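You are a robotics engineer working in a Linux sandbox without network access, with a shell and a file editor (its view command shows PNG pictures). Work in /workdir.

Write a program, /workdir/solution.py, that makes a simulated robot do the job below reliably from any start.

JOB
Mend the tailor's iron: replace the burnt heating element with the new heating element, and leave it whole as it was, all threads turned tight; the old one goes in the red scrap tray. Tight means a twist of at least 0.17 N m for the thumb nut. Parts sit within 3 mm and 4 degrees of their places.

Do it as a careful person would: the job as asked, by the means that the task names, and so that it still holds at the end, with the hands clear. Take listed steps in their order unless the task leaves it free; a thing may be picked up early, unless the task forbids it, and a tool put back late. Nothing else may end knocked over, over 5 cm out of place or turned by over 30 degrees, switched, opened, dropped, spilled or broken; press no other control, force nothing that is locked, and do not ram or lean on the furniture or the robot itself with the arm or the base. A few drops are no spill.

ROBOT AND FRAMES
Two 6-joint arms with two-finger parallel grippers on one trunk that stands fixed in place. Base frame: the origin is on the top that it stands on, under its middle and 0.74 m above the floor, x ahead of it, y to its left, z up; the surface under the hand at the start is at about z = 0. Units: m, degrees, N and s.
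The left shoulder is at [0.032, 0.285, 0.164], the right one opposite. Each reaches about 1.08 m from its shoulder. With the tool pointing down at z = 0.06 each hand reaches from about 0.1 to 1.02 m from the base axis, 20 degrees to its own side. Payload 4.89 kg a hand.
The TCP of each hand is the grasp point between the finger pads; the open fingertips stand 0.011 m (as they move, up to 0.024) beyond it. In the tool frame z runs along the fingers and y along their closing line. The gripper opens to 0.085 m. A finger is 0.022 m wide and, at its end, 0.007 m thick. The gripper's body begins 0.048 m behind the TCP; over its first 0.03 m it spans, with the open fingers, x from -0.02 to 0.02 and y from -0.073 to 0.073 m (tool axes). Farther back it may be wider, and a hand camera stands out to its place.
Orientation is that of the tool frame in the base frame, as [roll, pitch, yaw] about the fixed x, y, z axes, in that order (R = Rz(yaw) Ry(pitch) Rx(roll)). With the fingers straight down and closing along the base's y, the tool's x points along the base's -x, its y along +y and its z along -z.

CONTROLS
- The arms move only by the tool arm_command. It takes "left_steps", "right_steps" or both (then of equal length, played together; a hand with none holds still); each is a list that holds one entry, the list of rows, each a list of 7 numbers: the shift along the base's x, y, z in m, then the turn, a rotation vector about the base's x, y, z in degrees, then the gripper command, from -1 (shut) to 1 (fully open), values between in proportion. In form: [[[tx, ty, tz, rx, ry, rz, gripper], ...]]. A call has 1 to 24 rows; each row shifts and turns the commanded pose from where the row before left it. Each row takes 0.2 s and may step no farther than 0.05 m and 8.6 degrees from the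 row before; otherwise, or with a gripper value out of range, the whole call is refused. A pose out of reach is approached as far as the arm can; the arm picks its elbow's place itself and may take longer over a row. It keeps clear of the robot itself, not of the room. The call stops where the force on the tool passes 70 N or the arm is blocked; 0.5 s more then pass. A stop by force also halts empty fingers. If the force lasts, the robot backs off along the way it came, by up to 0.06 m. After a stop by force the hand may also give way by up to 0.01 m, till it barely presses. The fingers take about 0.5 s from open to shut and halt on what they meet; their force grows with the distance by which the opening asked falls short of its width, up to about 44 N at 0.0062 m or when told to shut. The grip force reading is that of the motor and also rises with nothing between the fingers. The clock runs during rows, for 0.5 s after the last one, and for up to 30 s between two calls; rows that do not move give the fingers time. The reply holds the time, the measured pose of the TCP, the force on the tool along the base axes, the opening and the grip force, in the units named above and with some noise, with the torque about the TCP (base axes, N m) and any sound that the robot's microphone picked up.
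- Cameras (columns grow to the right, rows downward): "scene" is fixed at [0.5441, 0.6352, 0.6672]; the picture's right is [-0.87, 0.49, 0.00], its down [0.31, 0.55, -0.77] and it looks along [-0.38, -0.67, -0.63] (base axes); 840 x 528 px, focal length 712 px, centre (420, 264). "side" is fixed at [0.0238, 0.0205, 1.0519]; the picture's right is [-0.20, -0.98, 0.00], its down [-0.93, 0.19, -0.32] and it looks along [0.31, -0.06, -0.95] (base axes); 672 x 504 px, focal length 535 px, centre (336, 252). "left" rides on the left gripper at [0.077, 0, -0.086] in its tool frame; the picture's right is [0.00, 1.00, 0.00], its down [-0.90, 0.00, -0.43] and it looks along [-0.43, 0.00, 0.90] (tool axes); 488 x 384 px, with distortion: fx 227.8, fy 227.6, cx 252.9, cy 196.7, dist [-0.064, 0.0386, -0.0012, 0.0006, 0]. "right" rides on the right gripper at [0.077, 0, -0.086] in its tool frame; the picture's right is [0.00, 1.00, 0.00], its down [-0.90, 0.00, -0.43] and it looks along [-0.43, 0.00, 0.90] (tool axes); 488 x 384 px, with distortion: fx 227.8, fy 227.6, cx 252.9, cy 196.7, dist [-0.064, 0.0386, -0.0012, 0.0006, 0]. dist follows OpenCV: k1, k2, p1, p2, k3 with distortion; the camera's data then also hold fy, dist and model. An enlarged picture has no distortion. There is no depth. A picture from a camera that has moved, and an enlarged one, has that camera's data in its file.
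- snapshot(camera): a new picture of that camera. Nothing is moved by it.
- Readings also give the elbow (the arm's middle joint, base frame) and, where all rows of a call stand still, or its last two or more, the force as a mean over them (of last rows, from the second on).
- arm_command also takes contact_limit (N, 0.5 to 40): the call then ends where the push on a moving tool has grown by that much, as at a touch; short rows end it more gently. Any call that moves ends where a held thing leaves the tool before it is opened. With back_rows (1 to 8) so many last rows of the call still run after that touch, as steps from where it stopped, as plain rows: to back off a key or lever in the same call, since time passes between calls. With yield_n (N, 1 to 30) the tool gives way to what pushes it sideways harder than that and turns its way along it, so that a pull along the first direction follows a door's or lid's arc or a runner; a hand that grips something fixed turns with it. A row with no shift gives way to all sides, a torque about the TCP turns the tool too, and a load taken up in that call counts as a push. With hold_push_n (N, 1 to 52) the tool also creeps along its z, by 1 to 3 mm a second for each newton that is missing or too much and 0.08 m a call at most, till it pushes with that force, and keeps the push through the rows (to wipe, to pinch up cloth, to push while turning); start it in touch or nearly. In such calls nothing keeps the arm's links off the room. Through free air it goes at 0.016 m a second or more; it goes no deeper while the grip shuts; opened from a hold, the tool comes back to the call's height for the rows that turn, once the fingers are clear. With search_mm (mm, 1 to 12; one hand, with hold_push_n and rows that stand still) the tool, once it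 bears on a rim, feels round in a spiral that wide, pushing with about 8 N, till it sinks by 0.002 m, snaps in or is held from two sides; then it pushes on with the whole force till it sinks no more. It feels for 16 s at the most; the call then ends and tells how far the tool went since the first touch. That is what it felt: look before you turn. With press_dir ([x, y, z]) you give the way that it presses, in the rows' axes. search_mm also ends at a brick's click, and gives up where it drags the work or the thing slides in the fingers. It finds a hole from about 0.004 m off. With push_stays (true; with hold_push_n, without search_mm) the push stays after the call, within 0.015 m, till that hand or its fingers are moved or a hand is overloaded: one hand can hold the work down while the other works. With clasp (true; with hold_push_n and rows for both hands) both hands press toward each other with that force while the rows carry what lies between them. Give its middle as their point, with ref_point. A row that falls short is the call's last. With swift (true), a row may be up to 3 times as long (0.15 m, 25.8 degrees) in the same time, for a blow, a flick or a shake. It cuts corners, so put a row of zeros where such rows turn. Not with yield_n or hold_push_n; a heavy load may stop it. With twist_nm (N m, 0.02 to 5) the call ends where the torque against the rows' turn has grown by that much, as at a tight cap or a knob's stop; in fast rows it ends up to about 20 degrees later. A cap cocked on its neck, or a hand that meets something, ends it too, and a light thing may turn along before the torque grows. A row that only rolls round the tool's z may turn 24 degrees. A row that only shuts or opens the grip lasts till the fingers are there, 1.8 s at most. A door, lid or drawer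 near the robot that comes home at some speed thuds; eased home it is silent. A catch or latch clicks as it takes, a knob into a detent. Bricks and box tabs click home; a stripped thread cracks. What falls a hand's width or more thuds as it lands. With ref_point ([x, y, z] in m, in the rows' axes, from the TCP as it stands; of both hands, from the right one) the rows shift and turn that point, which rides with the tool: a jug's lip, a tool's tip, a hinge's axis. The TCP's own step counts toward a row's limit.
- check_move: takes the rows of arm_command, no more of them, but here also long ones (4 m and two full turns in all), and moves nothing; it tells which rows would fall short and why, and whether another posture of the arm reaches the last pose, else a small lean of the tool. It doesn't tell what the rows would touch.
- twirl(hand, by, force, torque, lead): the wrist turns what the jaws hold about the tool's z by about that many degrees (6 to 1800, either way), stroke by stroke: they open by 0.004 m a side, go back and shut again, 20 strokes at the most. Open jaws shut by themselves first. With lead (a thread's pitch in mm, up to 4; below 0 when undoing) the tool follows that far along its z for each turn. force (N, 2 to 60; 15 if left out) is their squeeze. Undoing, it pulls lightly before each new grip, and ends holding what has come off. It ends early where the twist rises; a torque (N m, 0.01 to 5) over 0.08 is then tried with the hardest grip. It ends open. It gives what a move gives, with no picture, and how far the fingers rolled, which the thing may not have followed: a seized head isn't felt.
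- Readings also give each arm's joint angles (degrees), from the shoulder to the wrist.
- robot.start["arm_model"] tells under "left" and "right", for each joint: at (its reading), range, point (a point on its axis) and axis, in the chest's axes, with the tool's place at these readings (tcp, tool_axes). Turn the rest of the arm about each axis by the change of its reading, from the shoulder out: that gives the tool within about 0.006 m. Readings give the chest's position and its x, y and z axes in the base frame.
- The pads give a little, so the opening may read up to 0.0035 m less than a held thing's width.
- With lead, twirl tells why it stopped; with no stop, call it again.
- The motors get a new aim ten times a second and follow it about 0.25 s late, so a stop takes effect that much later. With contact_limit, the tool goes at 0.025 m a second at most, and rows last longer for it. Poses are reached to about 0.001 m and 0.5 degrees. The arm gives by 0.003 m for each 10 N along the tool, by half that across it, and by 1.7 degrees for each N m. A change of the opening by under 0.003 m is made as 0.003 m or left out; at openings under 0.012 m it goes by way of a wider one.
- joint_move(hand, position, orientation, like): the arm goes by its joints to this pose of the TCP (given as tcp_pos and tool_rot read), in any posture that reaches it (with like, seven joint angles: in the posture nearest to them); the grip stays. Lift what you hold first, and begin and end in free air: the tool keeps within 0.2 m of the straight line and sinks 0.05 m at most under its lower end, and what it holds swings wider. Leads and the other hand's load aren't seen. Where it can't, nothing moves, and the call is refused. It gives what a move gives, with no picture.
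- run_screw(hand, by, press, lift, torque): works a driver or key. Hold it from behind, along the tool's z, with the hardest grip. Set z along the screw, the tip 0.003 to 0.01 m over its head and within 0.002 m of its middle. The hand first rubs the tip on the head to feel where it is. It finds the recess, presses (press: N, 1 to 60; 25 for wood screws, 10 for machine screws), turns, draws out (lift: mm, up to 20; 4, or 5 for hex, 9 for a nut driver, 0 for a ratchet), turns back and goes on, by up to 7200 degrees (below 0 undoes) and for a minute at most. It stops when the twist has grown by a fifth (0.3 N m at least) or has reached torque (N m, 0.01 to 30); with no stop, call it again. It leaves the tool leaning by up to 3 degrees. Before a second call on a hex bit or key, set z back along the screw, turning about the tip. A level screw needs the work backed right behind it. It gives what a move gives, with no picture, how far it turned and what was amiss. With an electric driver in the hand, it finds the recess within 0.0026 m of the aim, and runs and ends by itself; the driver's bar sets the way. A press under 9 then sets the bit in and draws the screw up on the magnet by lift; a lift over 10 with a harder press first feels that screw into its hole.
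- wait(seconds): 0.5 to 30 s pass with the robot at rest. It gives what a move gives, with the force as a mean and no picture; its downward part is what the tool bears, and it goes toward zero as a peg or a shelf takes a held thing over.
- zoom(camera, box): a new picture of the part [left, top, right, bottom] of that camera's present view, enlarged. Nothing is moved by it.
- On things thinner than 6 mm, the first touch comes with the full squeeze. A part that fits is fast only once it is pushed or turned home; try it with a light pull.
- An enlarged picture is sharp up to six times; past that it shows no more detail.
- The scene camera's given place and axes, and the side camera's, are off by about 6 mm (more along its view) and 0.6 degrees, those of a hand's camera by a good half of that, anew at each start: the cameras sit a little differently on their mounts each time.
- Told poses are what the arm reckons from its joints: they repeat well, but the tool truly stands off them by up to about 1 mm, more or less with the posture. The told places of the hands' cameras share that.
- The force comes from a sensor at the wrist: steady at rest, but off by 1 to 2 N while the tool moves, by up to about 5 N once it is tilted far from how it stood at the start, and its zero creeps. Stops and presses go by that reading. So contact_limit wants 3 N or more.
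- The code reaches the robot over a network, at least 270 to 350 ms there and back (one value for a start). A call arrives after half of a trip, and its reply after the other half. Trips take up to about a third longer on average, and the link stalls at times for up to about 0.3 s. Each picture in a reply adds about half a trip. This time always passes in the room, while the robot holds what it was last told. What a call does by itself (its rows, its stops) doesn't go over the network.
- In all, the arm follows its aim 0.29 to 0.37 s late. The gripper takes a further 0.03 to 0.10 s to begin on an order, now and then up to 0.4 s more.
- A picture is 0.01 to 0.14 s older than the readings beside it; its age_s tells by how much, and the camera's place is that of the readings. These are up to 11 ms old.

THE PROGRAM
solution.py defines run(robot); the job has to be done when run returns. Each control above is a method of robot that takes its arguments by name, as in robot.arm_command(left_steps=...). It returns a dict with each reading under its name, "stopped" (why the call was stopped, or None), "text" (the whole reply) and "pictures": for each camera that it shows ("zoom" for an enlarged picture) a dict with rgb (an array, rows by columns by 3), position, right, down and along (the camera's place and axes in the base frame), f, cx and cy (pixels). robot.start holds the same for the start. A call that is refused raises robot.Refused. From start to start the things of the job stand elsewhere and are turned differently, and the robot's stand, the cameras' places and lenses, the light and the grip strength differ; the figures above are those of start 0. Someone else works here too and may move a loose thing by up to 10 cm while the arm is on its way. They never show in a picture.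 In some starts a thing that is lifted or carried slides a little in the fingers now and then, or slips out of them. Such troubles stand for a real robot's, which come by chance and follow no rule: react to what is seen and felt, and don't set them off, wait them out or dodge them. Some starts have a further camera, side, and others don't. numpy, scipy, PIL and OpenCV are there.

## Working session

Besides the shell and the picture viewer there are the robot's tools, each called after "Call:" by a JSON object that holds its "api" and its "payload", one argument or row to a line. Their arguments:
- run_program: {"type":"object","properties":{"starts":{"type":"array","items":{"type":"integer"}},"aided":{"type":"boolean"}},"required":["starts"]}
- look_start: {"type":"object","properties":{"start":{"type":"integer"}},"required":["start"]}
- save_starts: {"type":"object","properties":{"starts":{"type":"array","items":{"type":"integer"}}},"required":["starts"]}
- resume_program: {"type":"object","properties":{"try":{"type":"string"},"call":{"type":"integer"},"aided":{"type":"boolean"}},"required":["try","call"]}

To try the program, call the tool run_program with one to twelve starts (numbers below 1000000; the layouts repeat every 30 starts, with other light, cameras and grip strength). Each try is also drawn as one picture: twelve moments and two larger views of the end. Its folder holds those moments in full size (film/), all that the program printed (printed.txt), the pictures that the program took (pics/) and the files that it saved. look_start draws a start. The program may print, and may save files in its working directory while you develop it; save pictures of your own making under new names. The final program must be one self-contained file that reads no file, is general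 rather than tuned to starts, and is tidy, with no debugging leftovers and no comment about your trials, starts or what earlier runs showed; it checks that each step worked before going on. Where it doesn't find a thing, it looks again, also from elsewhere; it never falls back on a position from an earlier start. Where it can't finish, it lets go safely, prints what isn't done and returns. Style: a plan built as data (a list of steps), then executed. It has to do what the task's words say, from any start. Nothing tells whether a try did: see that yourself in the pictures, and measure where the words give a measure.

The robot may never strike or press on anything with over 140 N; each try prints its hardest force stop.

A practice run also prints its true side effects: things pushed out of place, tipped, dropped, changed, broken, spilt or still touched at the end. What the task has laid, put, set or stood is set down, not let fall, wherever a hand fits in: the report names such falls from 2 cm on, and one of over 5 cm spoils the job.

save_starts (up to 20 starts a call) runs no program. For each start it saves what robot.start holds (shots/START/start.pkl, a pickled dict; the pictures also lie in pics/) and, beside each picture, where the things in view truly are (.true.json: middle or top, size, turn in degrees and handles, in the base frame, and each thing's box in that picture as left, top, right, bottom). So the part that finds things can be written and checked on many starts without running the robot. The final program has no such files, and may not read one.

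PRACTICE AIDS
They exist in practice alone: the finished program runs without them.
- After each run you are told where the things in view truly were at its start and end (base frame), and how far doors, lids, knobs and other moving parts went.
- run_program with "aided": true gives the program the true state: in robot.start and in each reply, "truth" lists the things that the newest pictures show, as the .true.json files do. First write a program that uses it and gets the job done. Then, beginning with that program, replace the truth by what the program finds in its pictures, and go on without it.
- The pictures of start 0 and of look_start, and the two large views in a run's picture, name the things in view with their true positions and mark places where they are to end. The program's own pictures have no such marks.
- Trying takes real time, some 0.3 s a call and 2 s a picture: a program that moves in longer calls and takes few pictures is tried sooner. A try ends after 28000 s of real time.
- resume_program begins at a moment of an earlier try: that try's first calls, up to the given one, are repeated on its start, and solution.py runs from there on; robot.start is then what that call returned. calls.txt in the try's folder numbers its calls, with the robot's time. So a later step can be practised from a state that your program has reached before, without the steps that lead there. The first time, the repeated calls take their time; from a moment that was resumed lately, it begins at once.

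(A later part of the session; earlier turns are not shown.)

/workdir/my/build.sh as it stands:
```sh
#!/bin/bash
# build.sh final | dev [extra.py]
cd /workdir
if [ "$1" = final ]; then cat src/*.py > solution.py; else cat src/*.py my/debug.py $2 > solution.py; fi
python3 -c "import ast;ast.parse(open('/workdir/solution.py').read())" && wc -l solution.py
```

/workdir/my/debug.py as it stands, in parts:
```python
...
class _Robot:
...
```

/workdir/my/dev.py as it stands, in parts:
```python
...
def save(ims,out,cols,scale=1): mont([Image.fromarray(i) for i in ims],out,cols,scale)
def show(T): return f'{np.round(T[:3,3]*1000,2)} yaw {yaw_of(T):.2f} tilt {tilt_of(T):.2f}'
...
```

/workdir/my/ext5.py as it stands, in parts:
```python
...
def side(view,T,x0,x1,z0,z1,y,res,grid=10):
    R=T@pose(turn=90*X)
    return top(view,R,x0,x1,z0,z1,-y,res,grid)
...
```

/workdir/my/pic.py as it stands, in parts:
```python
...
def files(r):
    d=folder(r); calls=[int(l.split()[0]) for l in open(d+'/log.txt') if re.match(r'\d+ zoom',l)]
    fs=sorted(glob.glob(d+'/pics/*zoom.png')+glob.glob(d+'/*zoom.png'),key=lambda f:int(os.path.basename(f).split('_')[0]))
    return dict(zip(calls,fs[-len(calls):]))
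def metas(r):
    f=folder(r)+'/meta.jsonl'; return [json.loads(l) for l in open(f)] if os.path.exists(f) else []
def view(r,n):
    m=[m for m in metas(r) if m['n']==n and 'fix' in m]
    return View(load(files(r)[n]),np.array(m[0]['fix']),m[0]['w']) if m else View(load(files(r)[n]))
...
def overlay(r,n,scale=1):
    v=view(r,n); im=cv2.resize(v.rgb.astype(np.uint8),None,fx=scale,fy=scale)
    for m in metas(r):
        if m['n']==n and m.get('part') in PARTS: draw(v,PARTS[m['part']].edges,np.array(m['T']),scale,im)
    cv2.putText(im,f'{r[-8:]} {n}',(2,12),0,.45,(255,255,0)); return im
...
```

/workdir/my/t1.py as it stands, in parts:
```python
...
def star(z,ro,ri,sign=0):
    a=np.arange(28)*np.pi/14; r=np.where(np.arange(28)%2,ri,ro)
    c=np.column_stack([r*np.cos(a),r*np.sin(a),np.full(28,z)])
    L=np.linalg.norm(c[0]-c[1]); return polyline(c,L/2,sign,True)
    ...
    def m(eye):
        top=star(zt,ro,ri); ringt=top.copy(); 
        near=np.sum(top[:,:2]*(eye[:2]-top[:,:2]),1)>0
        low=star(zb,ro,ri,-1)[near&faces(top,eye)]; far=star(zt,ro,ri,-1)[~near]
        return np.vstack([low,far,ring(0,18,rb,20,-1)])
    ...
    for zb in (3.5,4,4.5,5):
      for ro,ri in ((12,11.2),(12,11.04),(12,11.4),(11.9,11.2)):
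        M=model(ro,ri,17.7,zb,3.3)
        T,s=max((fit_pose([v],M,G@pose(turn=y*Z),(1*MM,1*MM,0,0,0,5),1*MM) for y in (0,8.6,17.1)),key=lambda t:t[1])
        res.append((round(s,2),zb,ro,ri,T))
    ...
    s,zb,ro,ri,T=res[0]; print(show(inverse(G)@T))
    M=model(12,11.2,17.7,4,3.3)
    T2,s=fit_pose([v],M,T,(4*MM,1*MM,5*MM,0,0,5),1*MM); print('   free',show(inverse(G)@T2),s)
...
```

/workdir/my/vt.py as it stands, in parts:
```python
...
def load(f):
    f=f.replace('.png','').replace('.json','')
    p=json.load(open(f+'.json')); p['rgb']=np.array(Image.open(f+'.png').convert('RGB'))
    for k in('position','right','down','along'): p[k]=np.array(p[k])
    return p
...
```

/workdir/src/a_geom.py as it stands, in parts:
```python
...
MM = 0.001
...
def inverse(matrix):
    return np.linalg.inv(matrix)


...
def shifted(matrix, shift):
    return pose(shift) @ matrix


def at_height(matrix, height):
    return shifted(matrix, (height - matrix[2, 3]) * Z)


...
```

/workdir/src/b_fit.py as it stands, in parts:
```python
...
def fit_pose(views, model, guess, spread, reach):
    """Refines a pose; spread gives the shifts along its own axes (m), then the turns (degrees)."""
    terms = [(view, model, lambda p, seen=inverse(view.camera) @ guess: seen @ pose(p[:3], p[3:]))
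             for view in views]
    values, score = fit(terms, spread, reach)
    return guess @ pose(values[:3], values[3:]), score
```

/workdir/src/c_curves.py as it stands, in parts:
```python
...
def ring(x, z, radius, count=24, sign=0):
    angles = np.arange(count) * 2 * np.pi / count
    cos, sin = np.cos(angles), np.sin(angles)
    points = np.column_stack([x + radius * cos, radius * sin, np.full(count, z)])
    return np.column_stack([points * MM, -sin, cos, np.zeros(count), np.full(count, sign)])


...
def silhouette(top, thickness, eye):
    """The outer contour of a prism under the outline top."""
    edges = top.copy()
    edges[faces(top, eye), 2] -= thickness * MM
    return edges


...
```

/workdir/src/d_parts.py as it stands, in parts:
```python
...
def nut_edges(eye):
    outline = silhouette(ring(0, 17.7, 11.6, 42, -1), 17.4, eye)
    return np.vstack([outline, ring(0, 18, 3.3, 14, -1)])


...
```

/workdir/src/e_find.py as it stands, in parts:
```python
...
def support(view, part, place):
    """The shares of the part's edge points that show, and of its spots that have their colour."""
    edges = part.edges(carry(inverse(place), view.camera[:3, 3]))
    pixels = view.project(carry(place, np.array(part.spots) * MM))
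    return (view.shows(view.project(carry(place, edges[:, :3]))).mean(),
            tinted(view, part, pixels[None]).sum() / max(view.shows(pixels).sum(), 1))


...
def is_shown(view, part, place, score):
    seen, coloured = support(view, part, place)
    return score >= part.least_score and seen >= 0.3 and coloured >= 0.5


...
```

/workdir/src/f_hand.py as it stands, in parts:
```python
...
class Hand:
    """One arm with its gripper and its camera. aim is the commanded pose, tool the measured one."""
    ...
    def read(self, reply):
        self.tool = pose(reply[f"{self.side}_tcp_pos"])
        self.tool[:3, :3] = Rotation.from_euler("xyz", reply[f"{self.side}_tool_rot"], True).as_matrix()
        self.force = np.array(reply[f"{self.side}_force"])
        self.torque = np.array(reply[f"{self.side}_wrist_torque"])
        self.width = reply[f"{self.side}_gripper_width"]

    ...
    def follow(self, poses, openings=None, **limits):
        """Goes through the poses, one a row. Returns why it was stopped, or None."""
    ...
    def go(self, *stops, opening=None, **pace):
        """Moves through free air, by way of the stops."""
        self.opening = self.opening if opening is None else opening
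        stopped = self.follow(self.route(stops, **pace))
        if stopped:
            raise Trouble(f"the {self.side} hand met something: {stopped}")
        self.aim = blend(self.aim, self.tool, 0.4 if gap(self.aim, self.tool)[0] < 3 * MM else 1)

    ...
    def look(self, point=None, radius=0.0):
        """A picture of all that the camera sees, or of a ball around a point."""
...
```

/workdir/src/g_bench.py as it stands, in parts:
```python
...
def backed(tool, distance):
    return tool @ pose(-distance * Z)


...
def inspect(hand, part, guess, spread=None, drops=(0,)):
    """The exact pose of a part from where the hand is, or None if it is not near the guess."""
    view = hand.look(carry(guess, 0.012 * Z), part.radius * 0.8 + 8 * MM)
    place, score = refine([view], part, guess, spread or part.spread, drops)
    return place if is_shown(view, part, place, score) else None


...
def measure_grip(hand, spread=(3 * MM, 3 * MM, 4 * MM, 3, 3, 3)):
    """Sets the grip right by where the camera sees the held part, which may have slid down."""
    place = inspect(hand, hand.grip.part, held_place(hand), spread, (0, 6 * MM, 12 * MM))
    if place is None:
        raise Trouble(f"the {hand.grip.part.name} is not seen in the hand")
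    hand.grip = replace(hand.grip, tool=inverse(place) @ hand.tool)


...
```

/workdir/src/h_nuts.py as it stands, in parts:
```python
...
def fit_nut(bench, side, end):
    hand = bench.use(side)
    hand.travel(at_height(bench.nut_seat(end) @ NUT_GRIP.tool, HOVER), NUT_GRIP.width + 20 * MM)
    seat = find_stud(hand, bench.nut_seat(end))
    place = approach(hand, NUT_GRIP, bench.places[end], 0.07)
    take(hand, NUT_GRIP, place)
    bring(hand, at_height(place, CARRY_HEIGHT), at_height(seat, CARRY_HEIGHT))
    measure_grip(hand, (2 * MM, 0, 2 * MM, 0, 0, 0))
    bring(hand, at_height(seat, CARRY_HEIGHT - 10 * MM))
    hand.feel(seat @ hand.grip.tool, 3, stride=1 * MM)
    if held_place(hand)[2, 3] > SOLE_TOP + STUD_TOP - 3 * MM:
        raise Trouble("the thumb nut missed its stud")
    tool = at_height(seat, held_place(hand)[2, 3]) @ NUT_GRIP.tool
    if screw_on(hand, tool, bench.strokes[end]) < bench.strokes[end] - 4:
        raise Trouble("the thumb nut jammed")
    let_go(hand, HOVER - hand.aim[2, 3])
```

View /tmp/m.png

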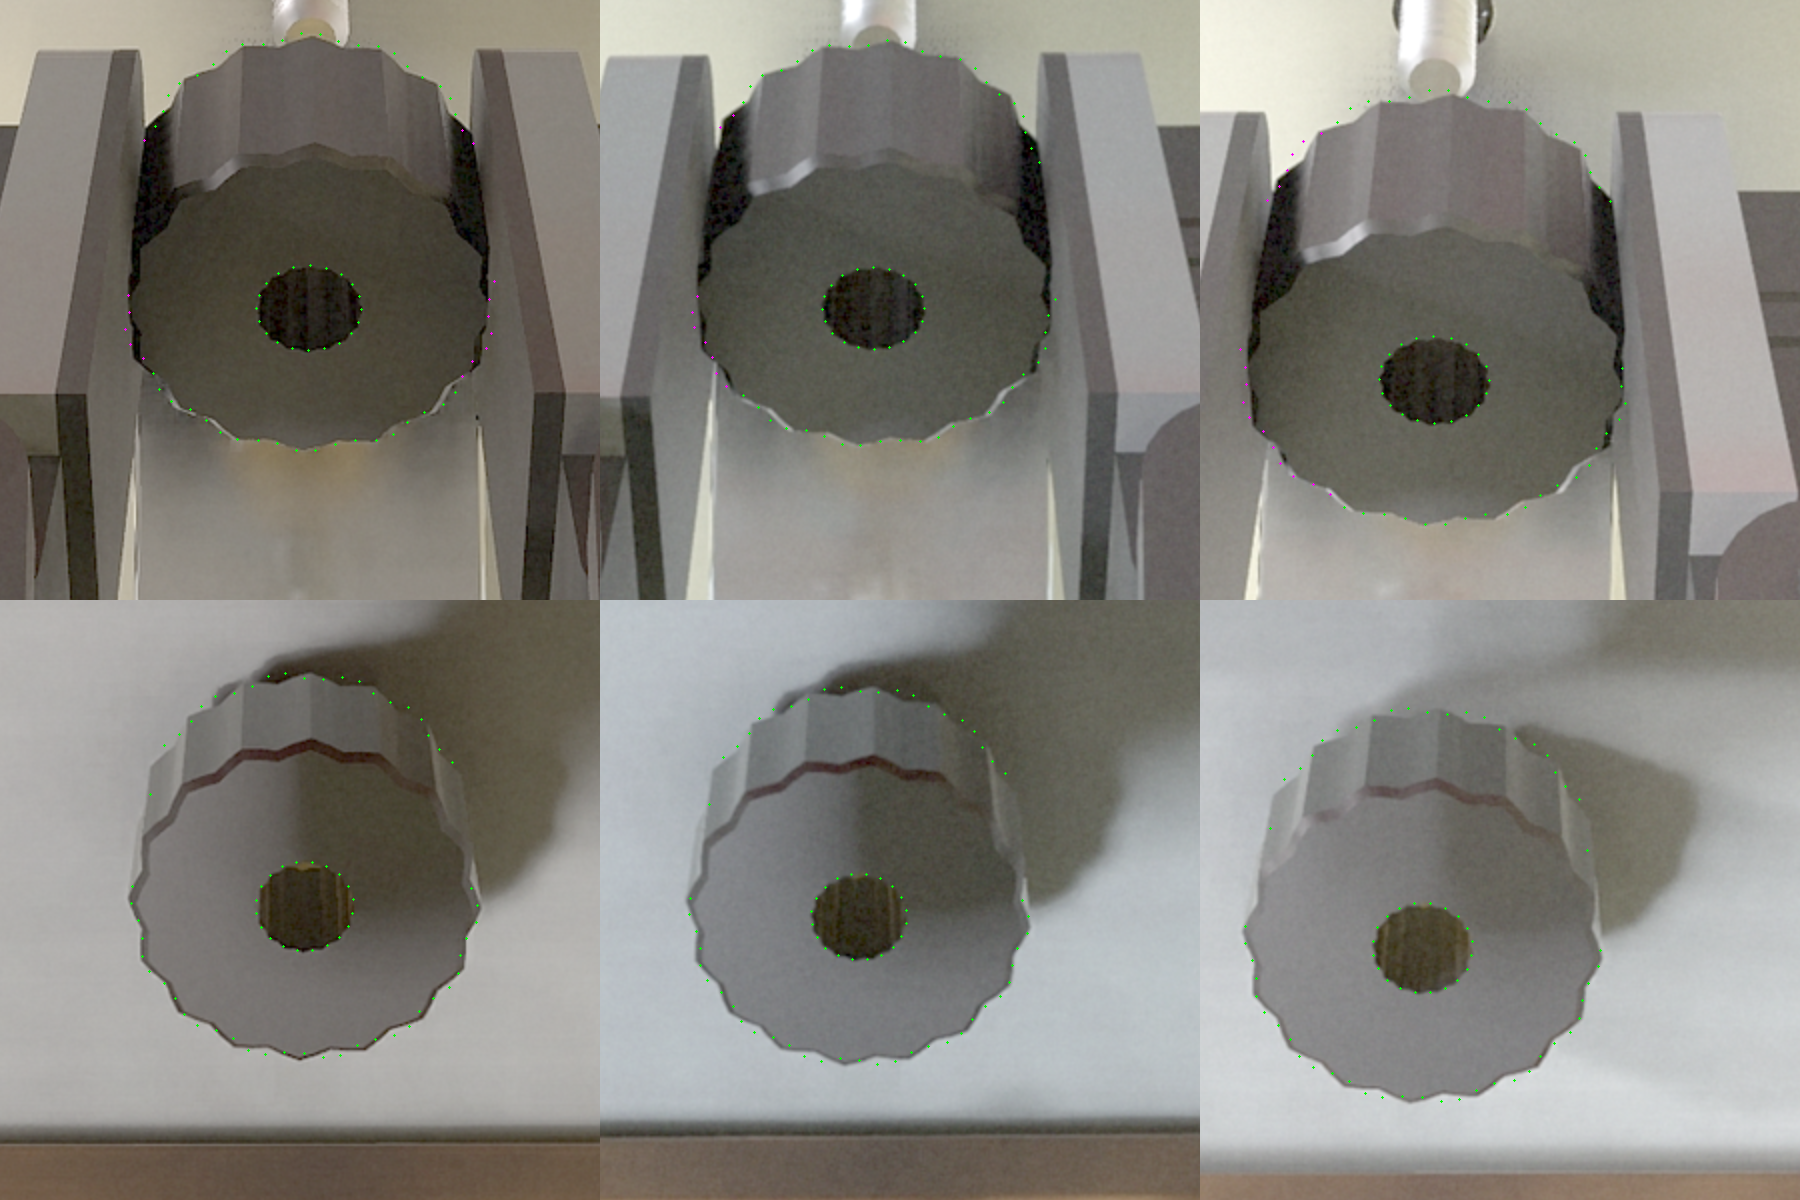

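```bash
cd /workdir/my; sed -i 's/np.arange(28)\*np.pi\/14; r=np.where(np.arange(28)%2/np.arange(32)*np.pi\/16; r=np.where(np.arange(32)%2/; s/np.full(28,z)/np.full(32,z)/; s/(0,8.6,17.1)/(0,7.5,15)/; s/((12,11.2),(12,11.04),(12,11.4),(11.9,11.2))/((12,11.2),(12,11.3),(12,11.4),(11.9,11.2),(11.9,11.3))/; s/model(12,11.2,17.7,4,3.3)/model(11.95,11.25,17.6,4.3,3.3)/' t1.py; cat >> t1.py <<'E'
def circ(eye): return np.vstack([silhouette(ring(0,17.6,11.55,48,-1),13.3,eye),ring(0,18,3.3,20,-1)])
for r,n in (('014_start16',239),('014_start21',249),('014_start2',254)):
    v=view(r,n); m=[m for m in metas(r) if m['n']==n and 'guess' in m][0]; G=np.array(m['guess'])
    T2,s=fit_pose([v],circ,G,(4*MM,1*MM,5*MM,0,0,0),3*MM); print('  circle free',show(inverse(G)@T2),s)
E
python3 t1.py
```

```text
014_start16 239 [(0.97, 4.5, 11.9, 11.2), (0.97, 4.5, 11.9, 11.3), (0.95, 4, 11.9, 11.2), (0.95, 4.5, 12, 11.2), (0.95, 5, 12, 11.4)]
[ 0.15 -0.07 -0.  ] yaw -0.46 tilt 0.00
   free [-0.47 -0.05 -0.73] yaw -1.45 tilt 0.00 0.9611656933518534
014_start21 249 [(1.0, 4.5, 12, 11.2), (1.0, 4.5, 11.9, 11.3), (0.99, 4, 11.9, 11.2), (0.99, 4.5, 11.9, 11.2), (0.95, 4.5, 12, 11.3)]
[ 0.25 -0.22  0.  ] yaw 15.66 tilt 0.00
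   free [-0.12 -0.26 -0.37] yaw 16.52 tilt 0.00 0.9798218232631342
014_start2 254 [(0.98, 4.5, 11.9, 11.2), (0.98, 4.5, 11.9, 11.3), (0.96, 5, 11.9, 11.2), (0.95, 4.5, 12, 11.2), (0.94, 4.5, 12, 11.3)]
[ 0.18 -0.71  0.  ] yaw 17.74 tilt 0.00
   free [-0.41 -0.74 -0.62] yaw 18.05 tilt 0.00 0.967741935483871
014_start16 234 [(0.85, 3.5, 12, 11.3), (0.83, 3.5, 12, 11.2), (0.83, 4, 12, 11.3), (0.82, 3.5, 11.9, 11.2), (0.82, 3.5, 11.9, 11.3)]
[0.04 0.04 0.  ] yaw -0.06 tilt 0.00
   free [0.35 0.03 0.66] yaw -1.62 tilt 0.00 0.7849294322071596
014_start21 244 [(0.85, 4, 12, 11.3), (0.84, 3.5, 12, 11.2), (0.84, 3.5, 11.9, 11.2), (0.84, 3.5, 11.9, 11.3), (0.83, 3.5, 12, 11.3)]
[0.09 0.03 0.  ] yaw 17.09 tilt 0.00
   free [0.2  0.03 0.4 ] yaw 17.15 tilt 0.00 0.8095615304103128
014_start2 249 [(0.91, 4, 12, 11.3), (0.91, 4, 11.9, 11.3), (0.91, 5, 11.9, 11.2), (0.9, 4, 12, 11.2), (0.9, 4, 12, 11.4)]
[0.01 0.03 0.  ] yaw -3.86 tilt 0.00
   free [-0.14  0.02 -0.23] yaw -4.80 tilt 0.00 0.9
  circle free [-0.44 -0.04 -0.63] yaw 0.00 tilt 0.00 0.9042950105532979
  circle free [-0.18 -0.21 -0.38] yaw -0.00 tilt 0.00 0.864406779661017
  circle free [-0.13 -0.67 -0.3 ] yaw -0.00 tilt 0.00 0.8490566037735849
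```

```bash
cd /workdir; python3 - <<'E'
import re
def sub(f,a,b):
    s=open(f).read(); assert a in s,(f,a); open(f,'w').write(s.replace(a,b))
sub('src/d_parts.py',"silhouette(ring(0, 17.7, 11.6, 42, -1), 17.4, eye)","silhouette(ring(0, 17.6, 11.55, 48, -1), 13.3, eye)")
sub('src/g_bench.py',"return place if is_shown(view, part, place, score) else None","return place if score >= part.least_score and support(view, part, place)[0] >= 0.3 else None")
sub('src/h_nuts.py',"measure_grip(hand, (2 * MM, 0, 2 * MM, 0, 0, 0))","measure_grip(hand, (2 * MM, 1 * MM, 3 * MM, 0, 0, 0))")
E
cat > my/resume.sh <<'E'
#!/bin/bash
# resume.sh RUN step [stop] [extra.py]  -> builds dev solution resuming at that plan step; prints the call number
cd /workdir; d=runs/$1; [ -d $d ] || d=data/r$1
python3 - "$d" $2 "${3:-None}" <<'P'
import sys,glob
d,step,stop=sys.argv[1:]; f=sorted(glob.glob(f'{d}/state{step}_*.pkl'),key=lambda f:int(f.split('_')[-1][:-4]))[0]; n=int(f.split('_')[-1][:-4])
open('/tmp/extra.py','w').write(f'_RESUME=({step},{open(f,"rb").read()!r},{n})\n_STOP={stop}\n'); print('call',n)
P
[ -n "$4" ] && cat $4 >> /tmp/extra.py
my/build.sh dev /tmp/extra.py
E
chmod +x my/resume.sh; my/resume.sh 014_start16 9; python3 -c "
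import pickle;s=pickle.load(open('shots/0/start.pkl','rb'));print(s['arm_model']['left']['range'],s['arm_model']['right']['range'])"
```

```text
call 230
1124 solution.py
[[-170.0, 170.0], [-95.0, 112.0], [0.0, 0.0], [2.0, 164.0], [-66.0, 273.0], [-170.0, 170.0], [-175.0, 175.0]] [[-170.0, 170.0], [-95.0, 112.0], [0.0, 0.0], [2.0, 164.0], [-66.0, 273.0], [-170.0, 170.0], [-175.0, 175.0]]
```

Call:
{"api": "resume_program", "payload": {
  "try": "014_start16",
  "call": 230,
  "aided": true
}}

```text
start 16: the program ran to its end; ended at 856 s after 70 calls; force stops 0; side effects: none; picture: runs/015_start16/film.png
truly, at the start (base frame, m): new heating element middle [0.373, -0.307, 0.022], turned -175.0 degrees; iron hood middle [0.29, 0.024, 0.076], turned -90.0 degrees; thumb nut middle [0.29, 0.126, 0.071], turned -90.0 degrees; thumb nut middle [0.29, -0.062, 0.071], turned -90.0 degrees; red scrap tray inside top [0.355, 0.295, 0.004], turned -90.0 degrees; leaflet middle [0.614, -0.01, 0.133], turned -90.0 degrees; scrap tray middle [0.355, 0.295, 0.014], turned -90.0 degrees; element rest middle [0.33, -0.239, 0.007], turned -90.0 degrees
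truly, at the end (base frame, m): new heating element middle [0.291, 0.018, 0.038], turned -90.0 degrees; iron hood middle [0.289, 0.025, 0.077], turned -90.0 degrees; thumb nut middle [0.289, 0.127, 0.071], turned -1.0 degrees; thumb nut middle [0.344, -0.1, 0.021], turned -126.0 degrees; burnt heating element middle [0.354, 0.296, 0.016], turned -180.0 degrees; red scrap tray inside top [0.355, 0.295, 0.004], turned -90.0 degrees; iron soleplate middle [0.29, 0.016, 0.043], turned -90.0 degrees; element rest middle [0.33, -0.239, 0.007], turned -89.0 degrees; leaflet middle [0.614, -0.01, 0.133], turned -90.0 degrees; scrap tray middle [0.355, 0.295, 0.014], turned -90.0 degrees; valve weight middle [0.345, 0.62, 0.027], turned -90.0 degrees
screw on the tip nut: the fingers met something beside the thumb nut
Not done: screw on the tip nut; take the hands clear
```

```bash
cd /workdir; cut -c1-230 runs/015_start16/log.txt | sed 's/-> \[/[/; s/j6 [-0-9.]*//' | awk 'NR<22 || NR>52'
```

```text
===== 9 screw on the heel nut call 230
231 663.3 l 7 d [1.3, 94.9, -48.6] 0  [288.8, 127.9, 152.7] [180.0, -0.1, 90.0] F [0.0, 0.4, 0.7] T [-0.08, 0.0, 0.02] w 0.0437   
232 zoom {'camera': 'left', 'box': [212, 161, 293, 225]} [new [291, 17, 38] -90 0] [hood [290, 24, 78] -90 1] [nut [290, 193, 9] -126 0] [nut [344, -100, 21] -126 0] [soleplate [290, 15, 43] -90 0] [tray [355, 295, 14] -90 0] [lea
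   # find_stud [289.3, 127.1, 62.0] y90.0 t0.0 guess [289.3, 128.0, 62.0] y90.0 t0.0
233 666.8 l 6 d [0.8, 65.2, -55.8] 0  [289.7, 192.8, 96.3] [180.0, -0.1, 90.0] F [0.3, 0.7, 0.4] T [-0.12, 0.04, 0.04] w 0.0437   
234 zoom {'camera': 'left', 'box': [212, 159, 293, 223]} [handwheel [265, 620, 22] -90 0] [valve [345, 620, 27] -90 0]
   # refine thumb nut [289.7, 193.4, 0.0] y89.8 t0.0 s0.78 sup [1. 1.] guess [289.9, 193.2, 0.0] y89.8 t0.0
235 669.3 l 1 d [-0.2, 0.4, 0.0] 0  [289.8, 192.8, 96.3] [179.9, -0.1, 90.0] F [0.2, 0.7, 0.2] T [-0.1, 0.03, 0.03] w 0.0315   
236 673.2 l 14 d [-0.1, 0.2, -69.9] 0 {'contact_limit': 5} [289.6, 192.5, 26.7] [179.9, -0.1, 90.0] F [-0.1, 0.7, 0.7] T [-0.12, -0.02, 0.02] w 0.0315   
237 674.8 l 2 d [0.0, 0.0, 0.0] 0  [289.6, 192.5, 26.7] [179.9, -0.1, 90.0] F [0.1, 0.5, 0.2] T [-0.09, 0.02, 0.02] w 0.0234   
238 677.7 l 9 d [-0.4, -66.2, 89.0] 0  [289.1, 126.2, 115.7] [179.9, -0.1, 90.0] F [0.5, 0.5, -0.2] T [-0.09, 0.09, 0.02] w 0.0234   
239 zoom {'camera': 'left', 'box': [195, 200, 308, 288]} [nut [290, 126, 98] -125 0]
   # refine thumb nut [289.3, 126.5, 88.1] y90.0 t0.1 s0.84 sup [0.79 1.  ] guess [289.1, 126.2, 89.2] y90.0 t0.1
   # measure_grip thumb nut moved [0.3, -0.1, -1.1] y-0.0 t0.0
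240 679.7 l 1 d [-0.1, 0.1, -9.0] 0  [289.2, 126.5, 106.2] [179.9, -0.1, 90.0] F [0.1, 0.6, 0.4] T [-0.1, 0.02, 0.03] w 0.0234   
241 683.2 l 17 d [-0.0, 0.1, -16.8] 0 {'contact_limit': 3} [288.9, 126.5, 94.6] [180.0, -0.1, 90.0] F [0.8, 0.6, -0.2] T [-0.08, 0.03, 0.03] w 0.0234  row 13 (left): touch; cmd now lies on the row's line, as far along a
242 687.0 l 9 d [0.1, 0.3, -1.8] 45  [288.6, 126.9, 93.6] [-180.0, -0.1, 135.0] F [-0.9, -1.3, 0.8] T [-0.06, 0.09, -0.01] w 0.0234   
243 689.0 l 5 d [0.0, 0.0, 0.0] -90 {'twist_nm': 0.26} [289.4, 126.7, 93.3] [-179.9, -0.2, 45.1] F [2.2, -0.5, 0.3] T [-0.06, 0.04, 0.04] w 0.0234   
244 692.7 l 9 d [0.0, 0.0, -0.2] 90  [289.0, 126.3, 93.3] [-179.9, -0.2, 135.0] F [-0.8, -1.8, 0.3] T [-0.13, 0.07, 0.04] w 0.0231   
245 695.0 l 5 d [0.0, 0.0, 0.0] -90 {'twist_nm': 0.26} [288.9, 126.4, 93.1] [-180.0, 0.0, 45.1] F [-0.4, -4.6, 0.2] T [-0.04, 0.07, 0.05] w 0.0231   
246 699.0 l 9 d [0.0, 0.0, -0.2] 90  [288.7, 126.8, 93.3] [180.0, 0.0, 135.1] F [-1.4, -1.9, 0.5] T [-0.11, 0.01, 0.02] w 0.0231   
278 790.7 l 9 d [0.0, 0.0, -0.2] 90  [288.9, 126.9, 90.0] [180.0, 0.1, 135.0] F [0.4, 1.0, 0.4] T [-0.12, 0.03, 0.03] w 0.022   
279 792.7 l 5 d [0.0, 0.0, 0.0] -90 {'twist_nm': 0.26} [288.9, 126.9, 89.8] [180.0, 0.1, 45.1] F [-0.2, 0.4, 0.5] T [-0.1, -0.02, 0.04] w 0.022   
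280 796.4 l 9 d [0.0, 0.0, -0.2] 90  [288.9, 126.8, 89.8] [179.9, 0.1, 135.0] F [-0.1, 1.0, 0.5] T [-0.12, -0.03, 0.0] w 0.022   
281 798.4 l 5 d [0.0, 0.0, 0.0] -90 {'twist_nm': 0.26} [288.7, 126.7, 89.6] [180.0, 0.1, 45.3] F [-0.5, 1.3, 0.3] T [-0.13, -0.04, 0.03] w 0.022   
282 802.1 l 9 d [0.0, 0.0, -0.2] 90  [288.8, 126.7, 90.0] [179.9, 0.1, 134.9] F [-0.7, 0.9, 3.3] T [-0.03, 0.05, 0.01] w 0.022   
283 807.2 l 20 d [0.0, 0.0, 0.0] -90 {'twist_nm': 0.26} [288.8, 126.8, 89.7] [179.9, 0.1, 45.1] F [0.2, 0.2, 0.1] T [-0.04, 0.03, 0.04] w 0.022   
284 810.8 l 9 d [0.0, 0.0, -0.2] 90  [288.7, 126.7, 89.7] [179.8, 0.1, 135.0] F [0.0, 0.4, 1.3] T [-0.07, 0.03, 0.03] w 0.022   
285 815.9 l 20 d [0.0, 0.0, 0.0] -90 {'twist_nm': 0.26} [288.8, 126.8, 89.4] [179.9, 0.1, 45.0] F [0.6, 0.5, 0.2] T [-0.12, -0.02, 0.02] w 0.022   
286 819.6 l 9 d [0.0, 0.0, -0.2] 90  [288.8, 126.8, 89.4] [-179.9, -0.2, 135.1] F [0.7, 1.2, 0.5] T [-0.09, 0.08, 0.04] w 0.022   
287 824.7 l 20 d [0.0, 0.0, 0.0] -90 {'twist_nm': 0.26} [288.8, 126.8, 89.3] [180.0, -0.1, 66.3] F [-0.1, 1.8, 1.4] T [-0.2, -0.06, -0.16] w 0.022  row 16 (left): the torque grew by the amount asked; cmd is now the meas
288 826.4 l 3 d [0.0, 0.0, 0.0] 0  [288.8, 126.8, 89.3] [180.0, -0.1, 67.0] F [-0.6, 0.9, 1.2] T [-0.09, -0.03, -0.02] w 0.022   
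289 828.0 l 2 d [0.0, 0.0, 0.0] 0  [288.8, 126.8, 89.3] [180.0, -0.1, 67.0] F [0.0, 0.5, 0.6] T [-0.1, 0.0, 0.01] w 0.0325   
290 829.7 l 3 d [-0.0, -0.1, 62.7] 0  [288.6, 127.0, 152.0] [179.9, -0.1, 67.0] F [-0.2, 0.9, -0.3] T [-0.14, -0.02, -0.01] w 0.0325   
===== 10 screw on the tip nut call 290
291 835.5 l 24 d [113.7, 274.9, 268.0] 106  [403.3, 401.6, 420.0] [-179.7, 0.0, 173.5] F [0.5, 0.0, 0.0] T [-0.02, 0.07, 0.0] w 0.0847   
292 837.0 l 2 d [7.6, 18.3, 0.0] 7  [410.7, 420.0, 420.1] [-179.7, 0.0, -179.7] F [-0.5, 0.1, 0.0] T [-0.04, -0.06, 0.0] w 0.0847   
293 842.8 r 23 d [-120.9, 359.5, -268.0] 90  [290.1, -58.5, 152.4] [-179.8, -0.1, -90.1] F [-0.1, 0.1, 0.6] T [0.0, -0.03, 0.03] w 0.0441   
294 zoom {'camera': 'right', 'box': [213, 160, 294, 224]} [new [291, 18, 38] -90 0] [hood [289, 25, 77] -90 1] [nut [289, 127, 71] -1 0] [soleplate [290, 16, 43] -90 0]
   # find_stud [289.8, -60.5, 62.0] y-90.0 t0.0 guess [289.4, -60.1, 62.0] y-90.0 t0.0
295 846.4 r 6 d [54.6, -39.5, -43.7] 0  [344.6, -99.1, 108.8] [-179.9, -0.1, -90.1] F [-0.1, -0.5, 0.3] T [0.11, -0.05, 0.02] w 0.0441   
296 zoom {'camera': 'right', 'box': [212, 159, 294, 223]} 
   # refine thumb nut [344.2, -99.0, 12.0] y-90.2 t0.0 s0.82 sup [1.  0.5] guess [344.3, -98.9, 12.0] y-90.2 t0.0
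297 849.0 r 1 d [-0.3, 0.0, 0.0] 0  [344.5, -99.0, 108.8] [-179.8, 0.0, -90.1] F [-0.3, -0.5, 0.3] T [0.11, -0.06, 0.02] w 0.0318   
298 853.2 r 15 d [-0.1, 0.0, -70.2] 0 {'contact_limit': 5} [345.0, -98.4, 42.7] [179.4, 0.0, -90.1] F [0.4, -0.5, 1.3] T [0.07, -0.01, 0.01] w 0.0318  row 15 (right): touch; cmd now lies on the row's line, as far along 
299 854.9 r 3 d [-0.0, 0.0, 65.9] 0  [344.1, -98.2, 108.5] [179.7, 0.0, -90.1] F [0.0, -0.3, -0.1] T [0.07, -0.04, 0.01] w 0.0318   
!!!!! the fingers met something beside the thumb nut
300 snapshot {'camera': 'scene'} [burnt [354, 296, 16] -180 0]
```

```bash
cd /workdir; for s in 2 16 21; do echo $s; grep -o "^[0-9]* zoom\|\[hood [^]]*\] [-0-9]* [0-9]*\]" runs/014_start$s/log.txt | grep -B1 hood | grep -v "^--" | paste - - | tr '\n' ';'; echo; done; grep -n "=====" runs/014_start16/log.txt | head -8; python3 -c "
import json,glob;print(open(sorted(glob.glob('shots/16/pics/*side.true.json')+glob.glob('shots/16/pics/*scene.true.json'))[0]).read()[:900])"; cd my; python3 - <<'E'
from pic import *
print(list(files('014_start16').keys()))
ims=[overlay('015_start16',296),overlay('014_start16',list(files('014_start16').keys())[1]),overlay('014_start16',list(files('014_start16').keys())[4]),overlay('015_start16',232),overlay('015_start16',294),overlay('014_start16',list(files('014_start16').keys())[5])]
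save(ims,'/tmp/m.png',3,1)
E
```

```text
2
5 zoom	[hood [290, -76, 76] -90 0];163 zoom	[hood [290, -77, 76] -90 0];175 zoom	[hood [590, 304, 137] -90 0];180 zoom	[hood [591, 304, 50] -90 0];238 zoom	[hood [291, -78, 138] -90 0];242 zoom	[hood [290, -78, 76] -90 0];
16
5 zoom	[hood [290, 24, 76] -90 0];167 zoom	[hood [591, 404, 137] -90 0];172 zoom	[hood [591, 404, 50] -90 0];223 zoom	[hood [289, 24, 138] -90 1];227 zoom	[hood [289, 24, 78] -90 1];230 zoom	[hood [290, 24, 78] -90 1];
21
5 zoom	[hood [240, 24, 76] -90 0];174 zoom	[hood [537, 406, 138] -90 0];179 zoom	[hood [538, 406, 50] -90 0];233 zoom	[hood [239, 25, 138] -89 1];237 zoom	[hood [240, 25, 76] -89 0];249 zoom	[hood [240, 25, 76] -90 0];
1:===== 0 find the iron call 0
9:===== 1 calibrate the right camera call 5
24:===== 2 calibrate the left camera call 18
40:===== 3 take off the heel nut call 32
105:===== 4 take off the tip nut call 94
171:===== 5 take off the hood call 157
191:===== 6 put the burnt element in the tray call 172
211:===== 7 put in the new element call 187
{"time_s": 0.0, "things": [{"name": "new heating element", "centre": [0.373, -0.307, 0.022], "size": [0.238, 0.098, 0.024], "yaw": -175.0, "tilt": 12, "foot_top_z": [-0.002, 0.045], "box": [328, 156, 435, 186]}, {"name": "iron hood", "centre": [0.29, 0.024, 0.076], "size": [0.275, 0.114, 0.099], "yaw": -90.0, "tilt": 0, "foot_top_z": [0.026, 0.125], "box": [397, 224, 461, 354]}, {"name": "thumb nut", "centre": [0.29, 0.126, 0.071], "size": [0.024, 0.024, 0.018], "yaw": -90.0, "tilt": 0, "foot_top_z": [0.062, 0.08], "box": [423, 319, 437, 335]}, {"name": "thumb nut", "centre": [0.29, -0.062, 0.071], "size": [0.024, 0.024, 0.018], "yaw": -90.0, "tilt": 0, "foot_top_z": [0.062, 0.08], "box": [418, 231, 431, 240]}, {"name": "red scrap tray inside",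 "top": [0.355, 0.295, 0.004], "size": [0.144, 0.284], "yaw": -90.0}, {"name": "leaflet", "centre": [0.614, -0.01, 0.133], "size": [0.42, 0.193, 0
[5, 8, 10, 12, 14, 16, 18, 22, 24, 26, 28, 30, 32, 34, 93, 97, 156, 160, 167, 172, 174, 176, 182, 187, 190, 194, 197, 203, 207, 210, 214, 217, 223, 227, 230, 232, 234, 239]
```

View /tmp/m.png

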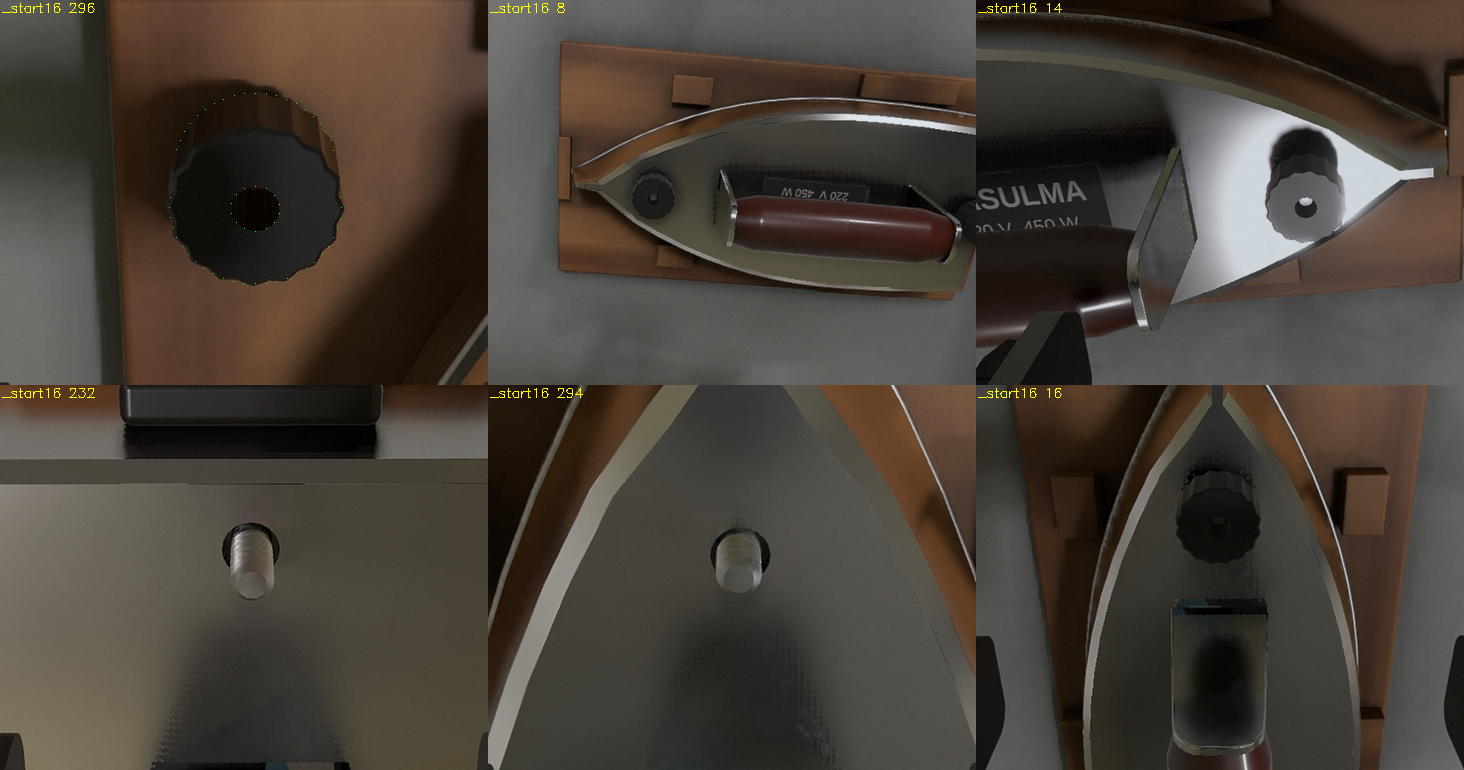

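```bash
cd /workdir; sed -n '/===== 8/,/===== 9/p' runs/014_start16/log.txt | cut -c1-250| sed 's/-> \[/[/; s/j6 [-0-9.]*//' | tail -16;  sed -n '/===== 8/,/===== 9/p' runs/014_start21/log.txt | cut -c1-250| sed 's/-> \[/[/; s/j6 [-0-9.]*//' | tail -13 | head -9
```

```text
221 641.0 l 24 d [-268.8, -98.2, 88.8] 0  [320.6, 312.3, 171.2] [-179.8, 0.0, 90.0] F [0.4, 0.8, -4.6] T [-0.15, 0.06, 0.02] w 0.0273   
222 645.3 l 16 d [-32.0, -280.0, 0.0] 0  [289.0, 32.1, 171.7] [-179.9, 0.0, 90.0] F [0.3, 0.8, -4.5] T [-0.15, 0.05, 0.02] w 0.0273   
223 zoom {'camera': 'left', 'box': [40, 32, 464, 366]} [hood [289, 24, 138] -90 1]
   # refine hood [288.3, 32.5, 88.7] y-90.1 t0.6 s0.95 sup [0.43 0.8 ] guess [288.9, 32.1, 88.7] y-90.0 t0.1
   # measure_grip hood moved [-0.4, -0.6, -0.0] y-0.1 t0.5
224 647.7 l 1 d [-0.0, 0.3, -7.9] 0  [288.6, 32.7, 164.0] [179.4, 0.0, 90.0] F [0.2, 0.4, -4.3] T [-0.09, 0.03, 0.04] w 0.0273   
225 653.5 l 24 d [0.2, 0.2, -48.0] 0 {'contact_limit': 8} [288.7, 32.4, 115.7] [179.4, 0.0, 90.0] F [-0.2, 0.1, -4.2] T [-0.05, -0.02, 0.02] w 0.0273   
226 655.6 l 7 d [0.0, 0.1, -14.0] 0 {'contact_limit': 8} [288.6, 32.6, 110.7] [179.4, 0.2, 90.0] F [0.2, 0.4, -1.4] T [-0.1, 0.1, 0.05] w 0.0273  row 6 (left): touch; cmd now lies on the row's line, as far along as the tool got 
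227 zoom {'camera': 'left', 'box': [39, 31, 464, 365]} [hood [289, 24, 78] -90 1]
   # refine hood [289.0, 32.5, 27.8] y-90.1 t0.4 s0.91 sup [0.44 0.8 ] guess [288.9, 32.7, 27.7] y-90.1 t0.2
   # measure_grip hood moved [0.2, 0.1, 0.1] y0.0 t0.2
228 658.4 l 2 d [0.0, 0.0, 0.0] 0  [288.6, 32.6, 110.6] [179.4, 0.2, 90.0] F [-0.1, 0.2, 0.1] T [-0.05, -0.01, 0.03] w 0.0528   
229 660.0 l 3 d [-0.8, -0.0, 90.0] 0  [287.5, 32.6, 200.5] [179.4, 0.2, 90.0] F [0.1, 0.4, -0.3] T [-0.07, 0.01, 0.01] w 0.0528   
230 zoom {'camera': 'left', 'box': [108, 48, 397, 275]} [hood [290, 24, 78] -90 1]
   # refine hood [289.2, 32.7, 27.9] y-90.0 t0.1 s0.84 sup [0.95 0.7 ] guess [289.4, 34.0, 26.0] y-90.0 t0.0
===== 9 screw on the heel nut call 230
   # refine hood [238.8, 33.5, 88.0] y-89.2 t0.2 s0.87 sup [0.52 0.8 ] guess [239.1, 33.3, 88.0] y-89.3 t0.0
   # measure_grip hood moved [-0.2, -0.3, 0.0] y0.1 t0.2
234 667.6 l 1 d [0.8, -0.3, -7.6] 0  [239.5, 32.1, 163.6] [-180.0, -0.1, 90.7] F [0.1, 0.5, -3.9] T [-0.04, -0.01, 0.0] w 0.0274   
235 673.5 l 24 d [0.2, 0.3, -47.9] 0 {'contact_limit': 8} [239.9, 32.5, 115.4] [-180.0, -0.1, 90.7] F [-0.2, 0.5, -4.4] T [-0.05, -0.06, 0.0] w 0.0274   
236 675.7 l 7 d [0.1, 0.1, -14.0] 0 {'contact_limit': 8} [240.1, 32.3, 108.6] [179.8, -0.3, 90.7] F [0.1, -0.5, -2.4] T [0.1, -0.13, 0.0] w 0.0274  row 7 (left): touch; cmd now lies on the row's line, as far along as the tool got 
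237 zoom {'camera': 'left', 'box': [40, 31, 464, 365]} [new [241, 17, 38] -90 0] [hood [240, 25, 76] -89 0]
   # refine hood [240.8, 35.7, 26.3] y-89.2 t0.6 s0.74 sup [0.45 0.7 ] guess [240.1, 32.9, 25.6] y-89.2 t0.4
   # measure_grip hood moved [-2.7, 0.7, 0.6] y-0.0 t0.4
238 678.5 l 2 d [0.0, 0.0, 0.0] 0  [240.2, 32.4, 108.6] [179.8, -0.3, 90.7] F [-0.3, 0.2, 0.5] T [-0.02, -0.06, 0.01] w 0.0524   
```

```bash
cd /workdir
cat > /tmp/x.py <<'E'
def run(robot):
    global _R
    _R=_Robot(robot); h=Hand(_R,'left'); h.opening=0; a=h.aim
    def w(*moves,**k):
        h.follow([shifted(h.aim,np.array([x,y,0])*MM) for x,y in moves],hold_push_n=8,**k); h.aim=at_height(h.aim,h.tool[2,3])
    w((0,0),(0,0),(0,0))
    for m in ((1,0),(-1,0),(-1,0),(1,0),(0,1),(0,-1),(0,-1),(0,1)):
        w(m,m,m)
    h.follow([h.aim]*3,[0.052]*3); h.go(backed(h.aim,.09)); h.look(np.array([.29,.03,.04]),.13)
E
my/build.sh dev /tmp/x.py
```

```text
1131 solution.py
```

Call:
{"api": "resume_program", "payload": {
  "try": "014_start16",
  "call": 227,
  "aided": true
}}

```text
start 16: the program crashed; ended at 656 s after 0 calls; force stops 0; side effects: tailor hood is still touched; picture: runs/016_start16/film.png
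truly, at the start (base frame, m): new heating element middle [0.373, -0.307, 0.022], turned -175.0 degrees; iron hood middle [0.29, 0.024, 0.076], turned -90.0 degrees; thumb nut middle [0.29, 0.126, 0.071], turned -90.0 degrees; thumb nut middle [0.29, -0.062, 0.071], turned -90.0 degrees; red scrap tray inside top [0.355, 0.295, 0.004], turned -90.0 degrees; leaflet middle [0.614, -0.01, 0.133], turned -90.0 degrees; scrap tray middle [0.355, 0.295, 0.014], turned -90.0 degrees; element rest middle [0.33, -0.239, 0.007], turned -90.0 degrees
truly, at the end (base frame, m): new heating element middle [0.291, 0.017, 0.038], turned -90.0 degrees; iron hood middle [0.289, 0.024, 0.078], turned -90.0 degrees; thumb nut middle [0.29, 0.193, 0.009], turned -126.0 degrees; thumb nut middle [0.344, -0.1, 0.021], turned -126.0 degrees; burnt heating element middle [0.354, 0.296, 0.016], turned -180.0 degrees; red scrap tray inside top [0.355, 0.295, 0.004], turned -90.0 degrees; iron soleplate middle [0.29, 0.015, 0.043], turned -90.0 degrees; scrap tray middle [0.355, 0.295, 0.014], turned -90.0 degrees; element rest middle [0.33, -0.239, 0.007], turned -89.0 degrees; leaflet middle [0.614, -0.01, 0.133], turned -90.0 degrees
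Traceback (most recent call last):
  File "solution.py", line 1125, in run
    _R=_Robot(robot); h=Hand(_R,'left'); h.opening=0; a=h.aim
                        ~~~~^^^^^^^^^^^
  File "solution.py", line 524, in __init__
    self.lens = robot.start["pictures"][side]
                ~~~~~~~~~~~~~~~~~~~~~~~^^^^^^
KeyError: 'left'
```

```bash
cd /workdir; cut -c1-330 runs/016_start16/log.txt | sed 's/-> \[/[/; s/j6 [-0-9.]*//'
```

```text
(no output)
```

```bash
cd /workdir; sed -i 's/    _R=_Robot(robot); h=Hand/    robot.start["pictures"]["left"]=robot.snapshot(camera="left")["pictures"]["left"]; robot.start.setdefault("arm_model",{"left":{"point":[[.06,.42,0]]}})\n    _R=_Robot(robot); h=Hand/' /tmp/x.py; cat /tmp/x.py; my/build.sh dev /tmp/x.py; ls runs | tail -3
```

```text
def run(robot):
    global _R
    robot.start["pictures"]["left"]=robot.snapshot(camera="left")["pictures"]["left"]; robot.start.setdefault("arm_model",{"left":{"point":[[.06,.42,0]]}})
    _R=_Robot(robot); h=Hand(_R,'left'); h.opening=0; a=h.aim
    def w(*moves,**k):
        h.follow([shifted(h.aim,np.array([x,y,0])*MM) for x,y in moves],hold_push_n=8,**k); h.aim=at_height(h.aim,h.tool[2,3])
    w((0,0),(0,0),(0,0))
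    for m in ((1,0),(-1,0),(-1,0),(1,0),(0,1),(0,-1),(0,-1),(0,1)):
        w(m,m,m)
    h.follow([h.aim]*3,[0.052]*3); h.go(backed(h.aim,.09)); h.look(np.array([.29,.03,.04]),.13)
1132 solution.py
014_start7
015_start16
016_start16
```

Call:
{"api": "resume_program", "payload": {
  "try": "014_start16",
  "call": 227,
  "aided": true
}}

```text
start 16: the program ran to its end; ended at 677 s after 13 calls; force stops 0; side effects: none; picture: runs/017_start16/film.png
truly, at the start (base frame, m): new heating element middle [0.373, -0.307, 0.022], turned -175.0 degrees; iron hood middle [0.29, 0.024, 0.076], turned -90.0 degrees; thumb nut middle [0.29, 0.126, 0.071], turned -90.0 degrees; thumb nut middle [0.29, -0.062, 0.071], turned -90.0 degrees; red scrap tray inside top [0.355, 0.295, 0.004], turned -90.0 degrees; leaflet middle [0.614, -0.01, 0.133], turned -90.0 degrees; scrap tray middle [0.355, 0.295, 0.014], turned -90.0 degrees; element rest middle [0.33, -0.239, 0.007], turned -90.0 degrees
truly, at the end (base frame, m): new heating element middle [0.291, 0.017, 0.038], turned -90.0 degrees; iron hood middle [0.288, 0.025, 0.078], turned -90.0 degrees; thumb nut middle [0.29, 0.193, 0.009], turned -126.0 degrees; thumb nut middle [0.344, -0.1, 0.021], turned -126.0 degrees; burnt heating element middle [0.354, 0.296, 0.016], turned -180.0 degrees; red scrap tray inside top [0.355, 0.295, 0.004], turned -90.0 degrees; iron soleplate middle [0.29, 0.015, 0.043], turned -90.0 degrees; scrap tray middle [0.355, 0.295, 0.014], turned -90.0 degrees; element rest middle [0.33, -0.239, 0.007], turned -89.0 degrees; leaflet middle [0.614, -0.01, 0.133], turned -90.0 degrees
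```

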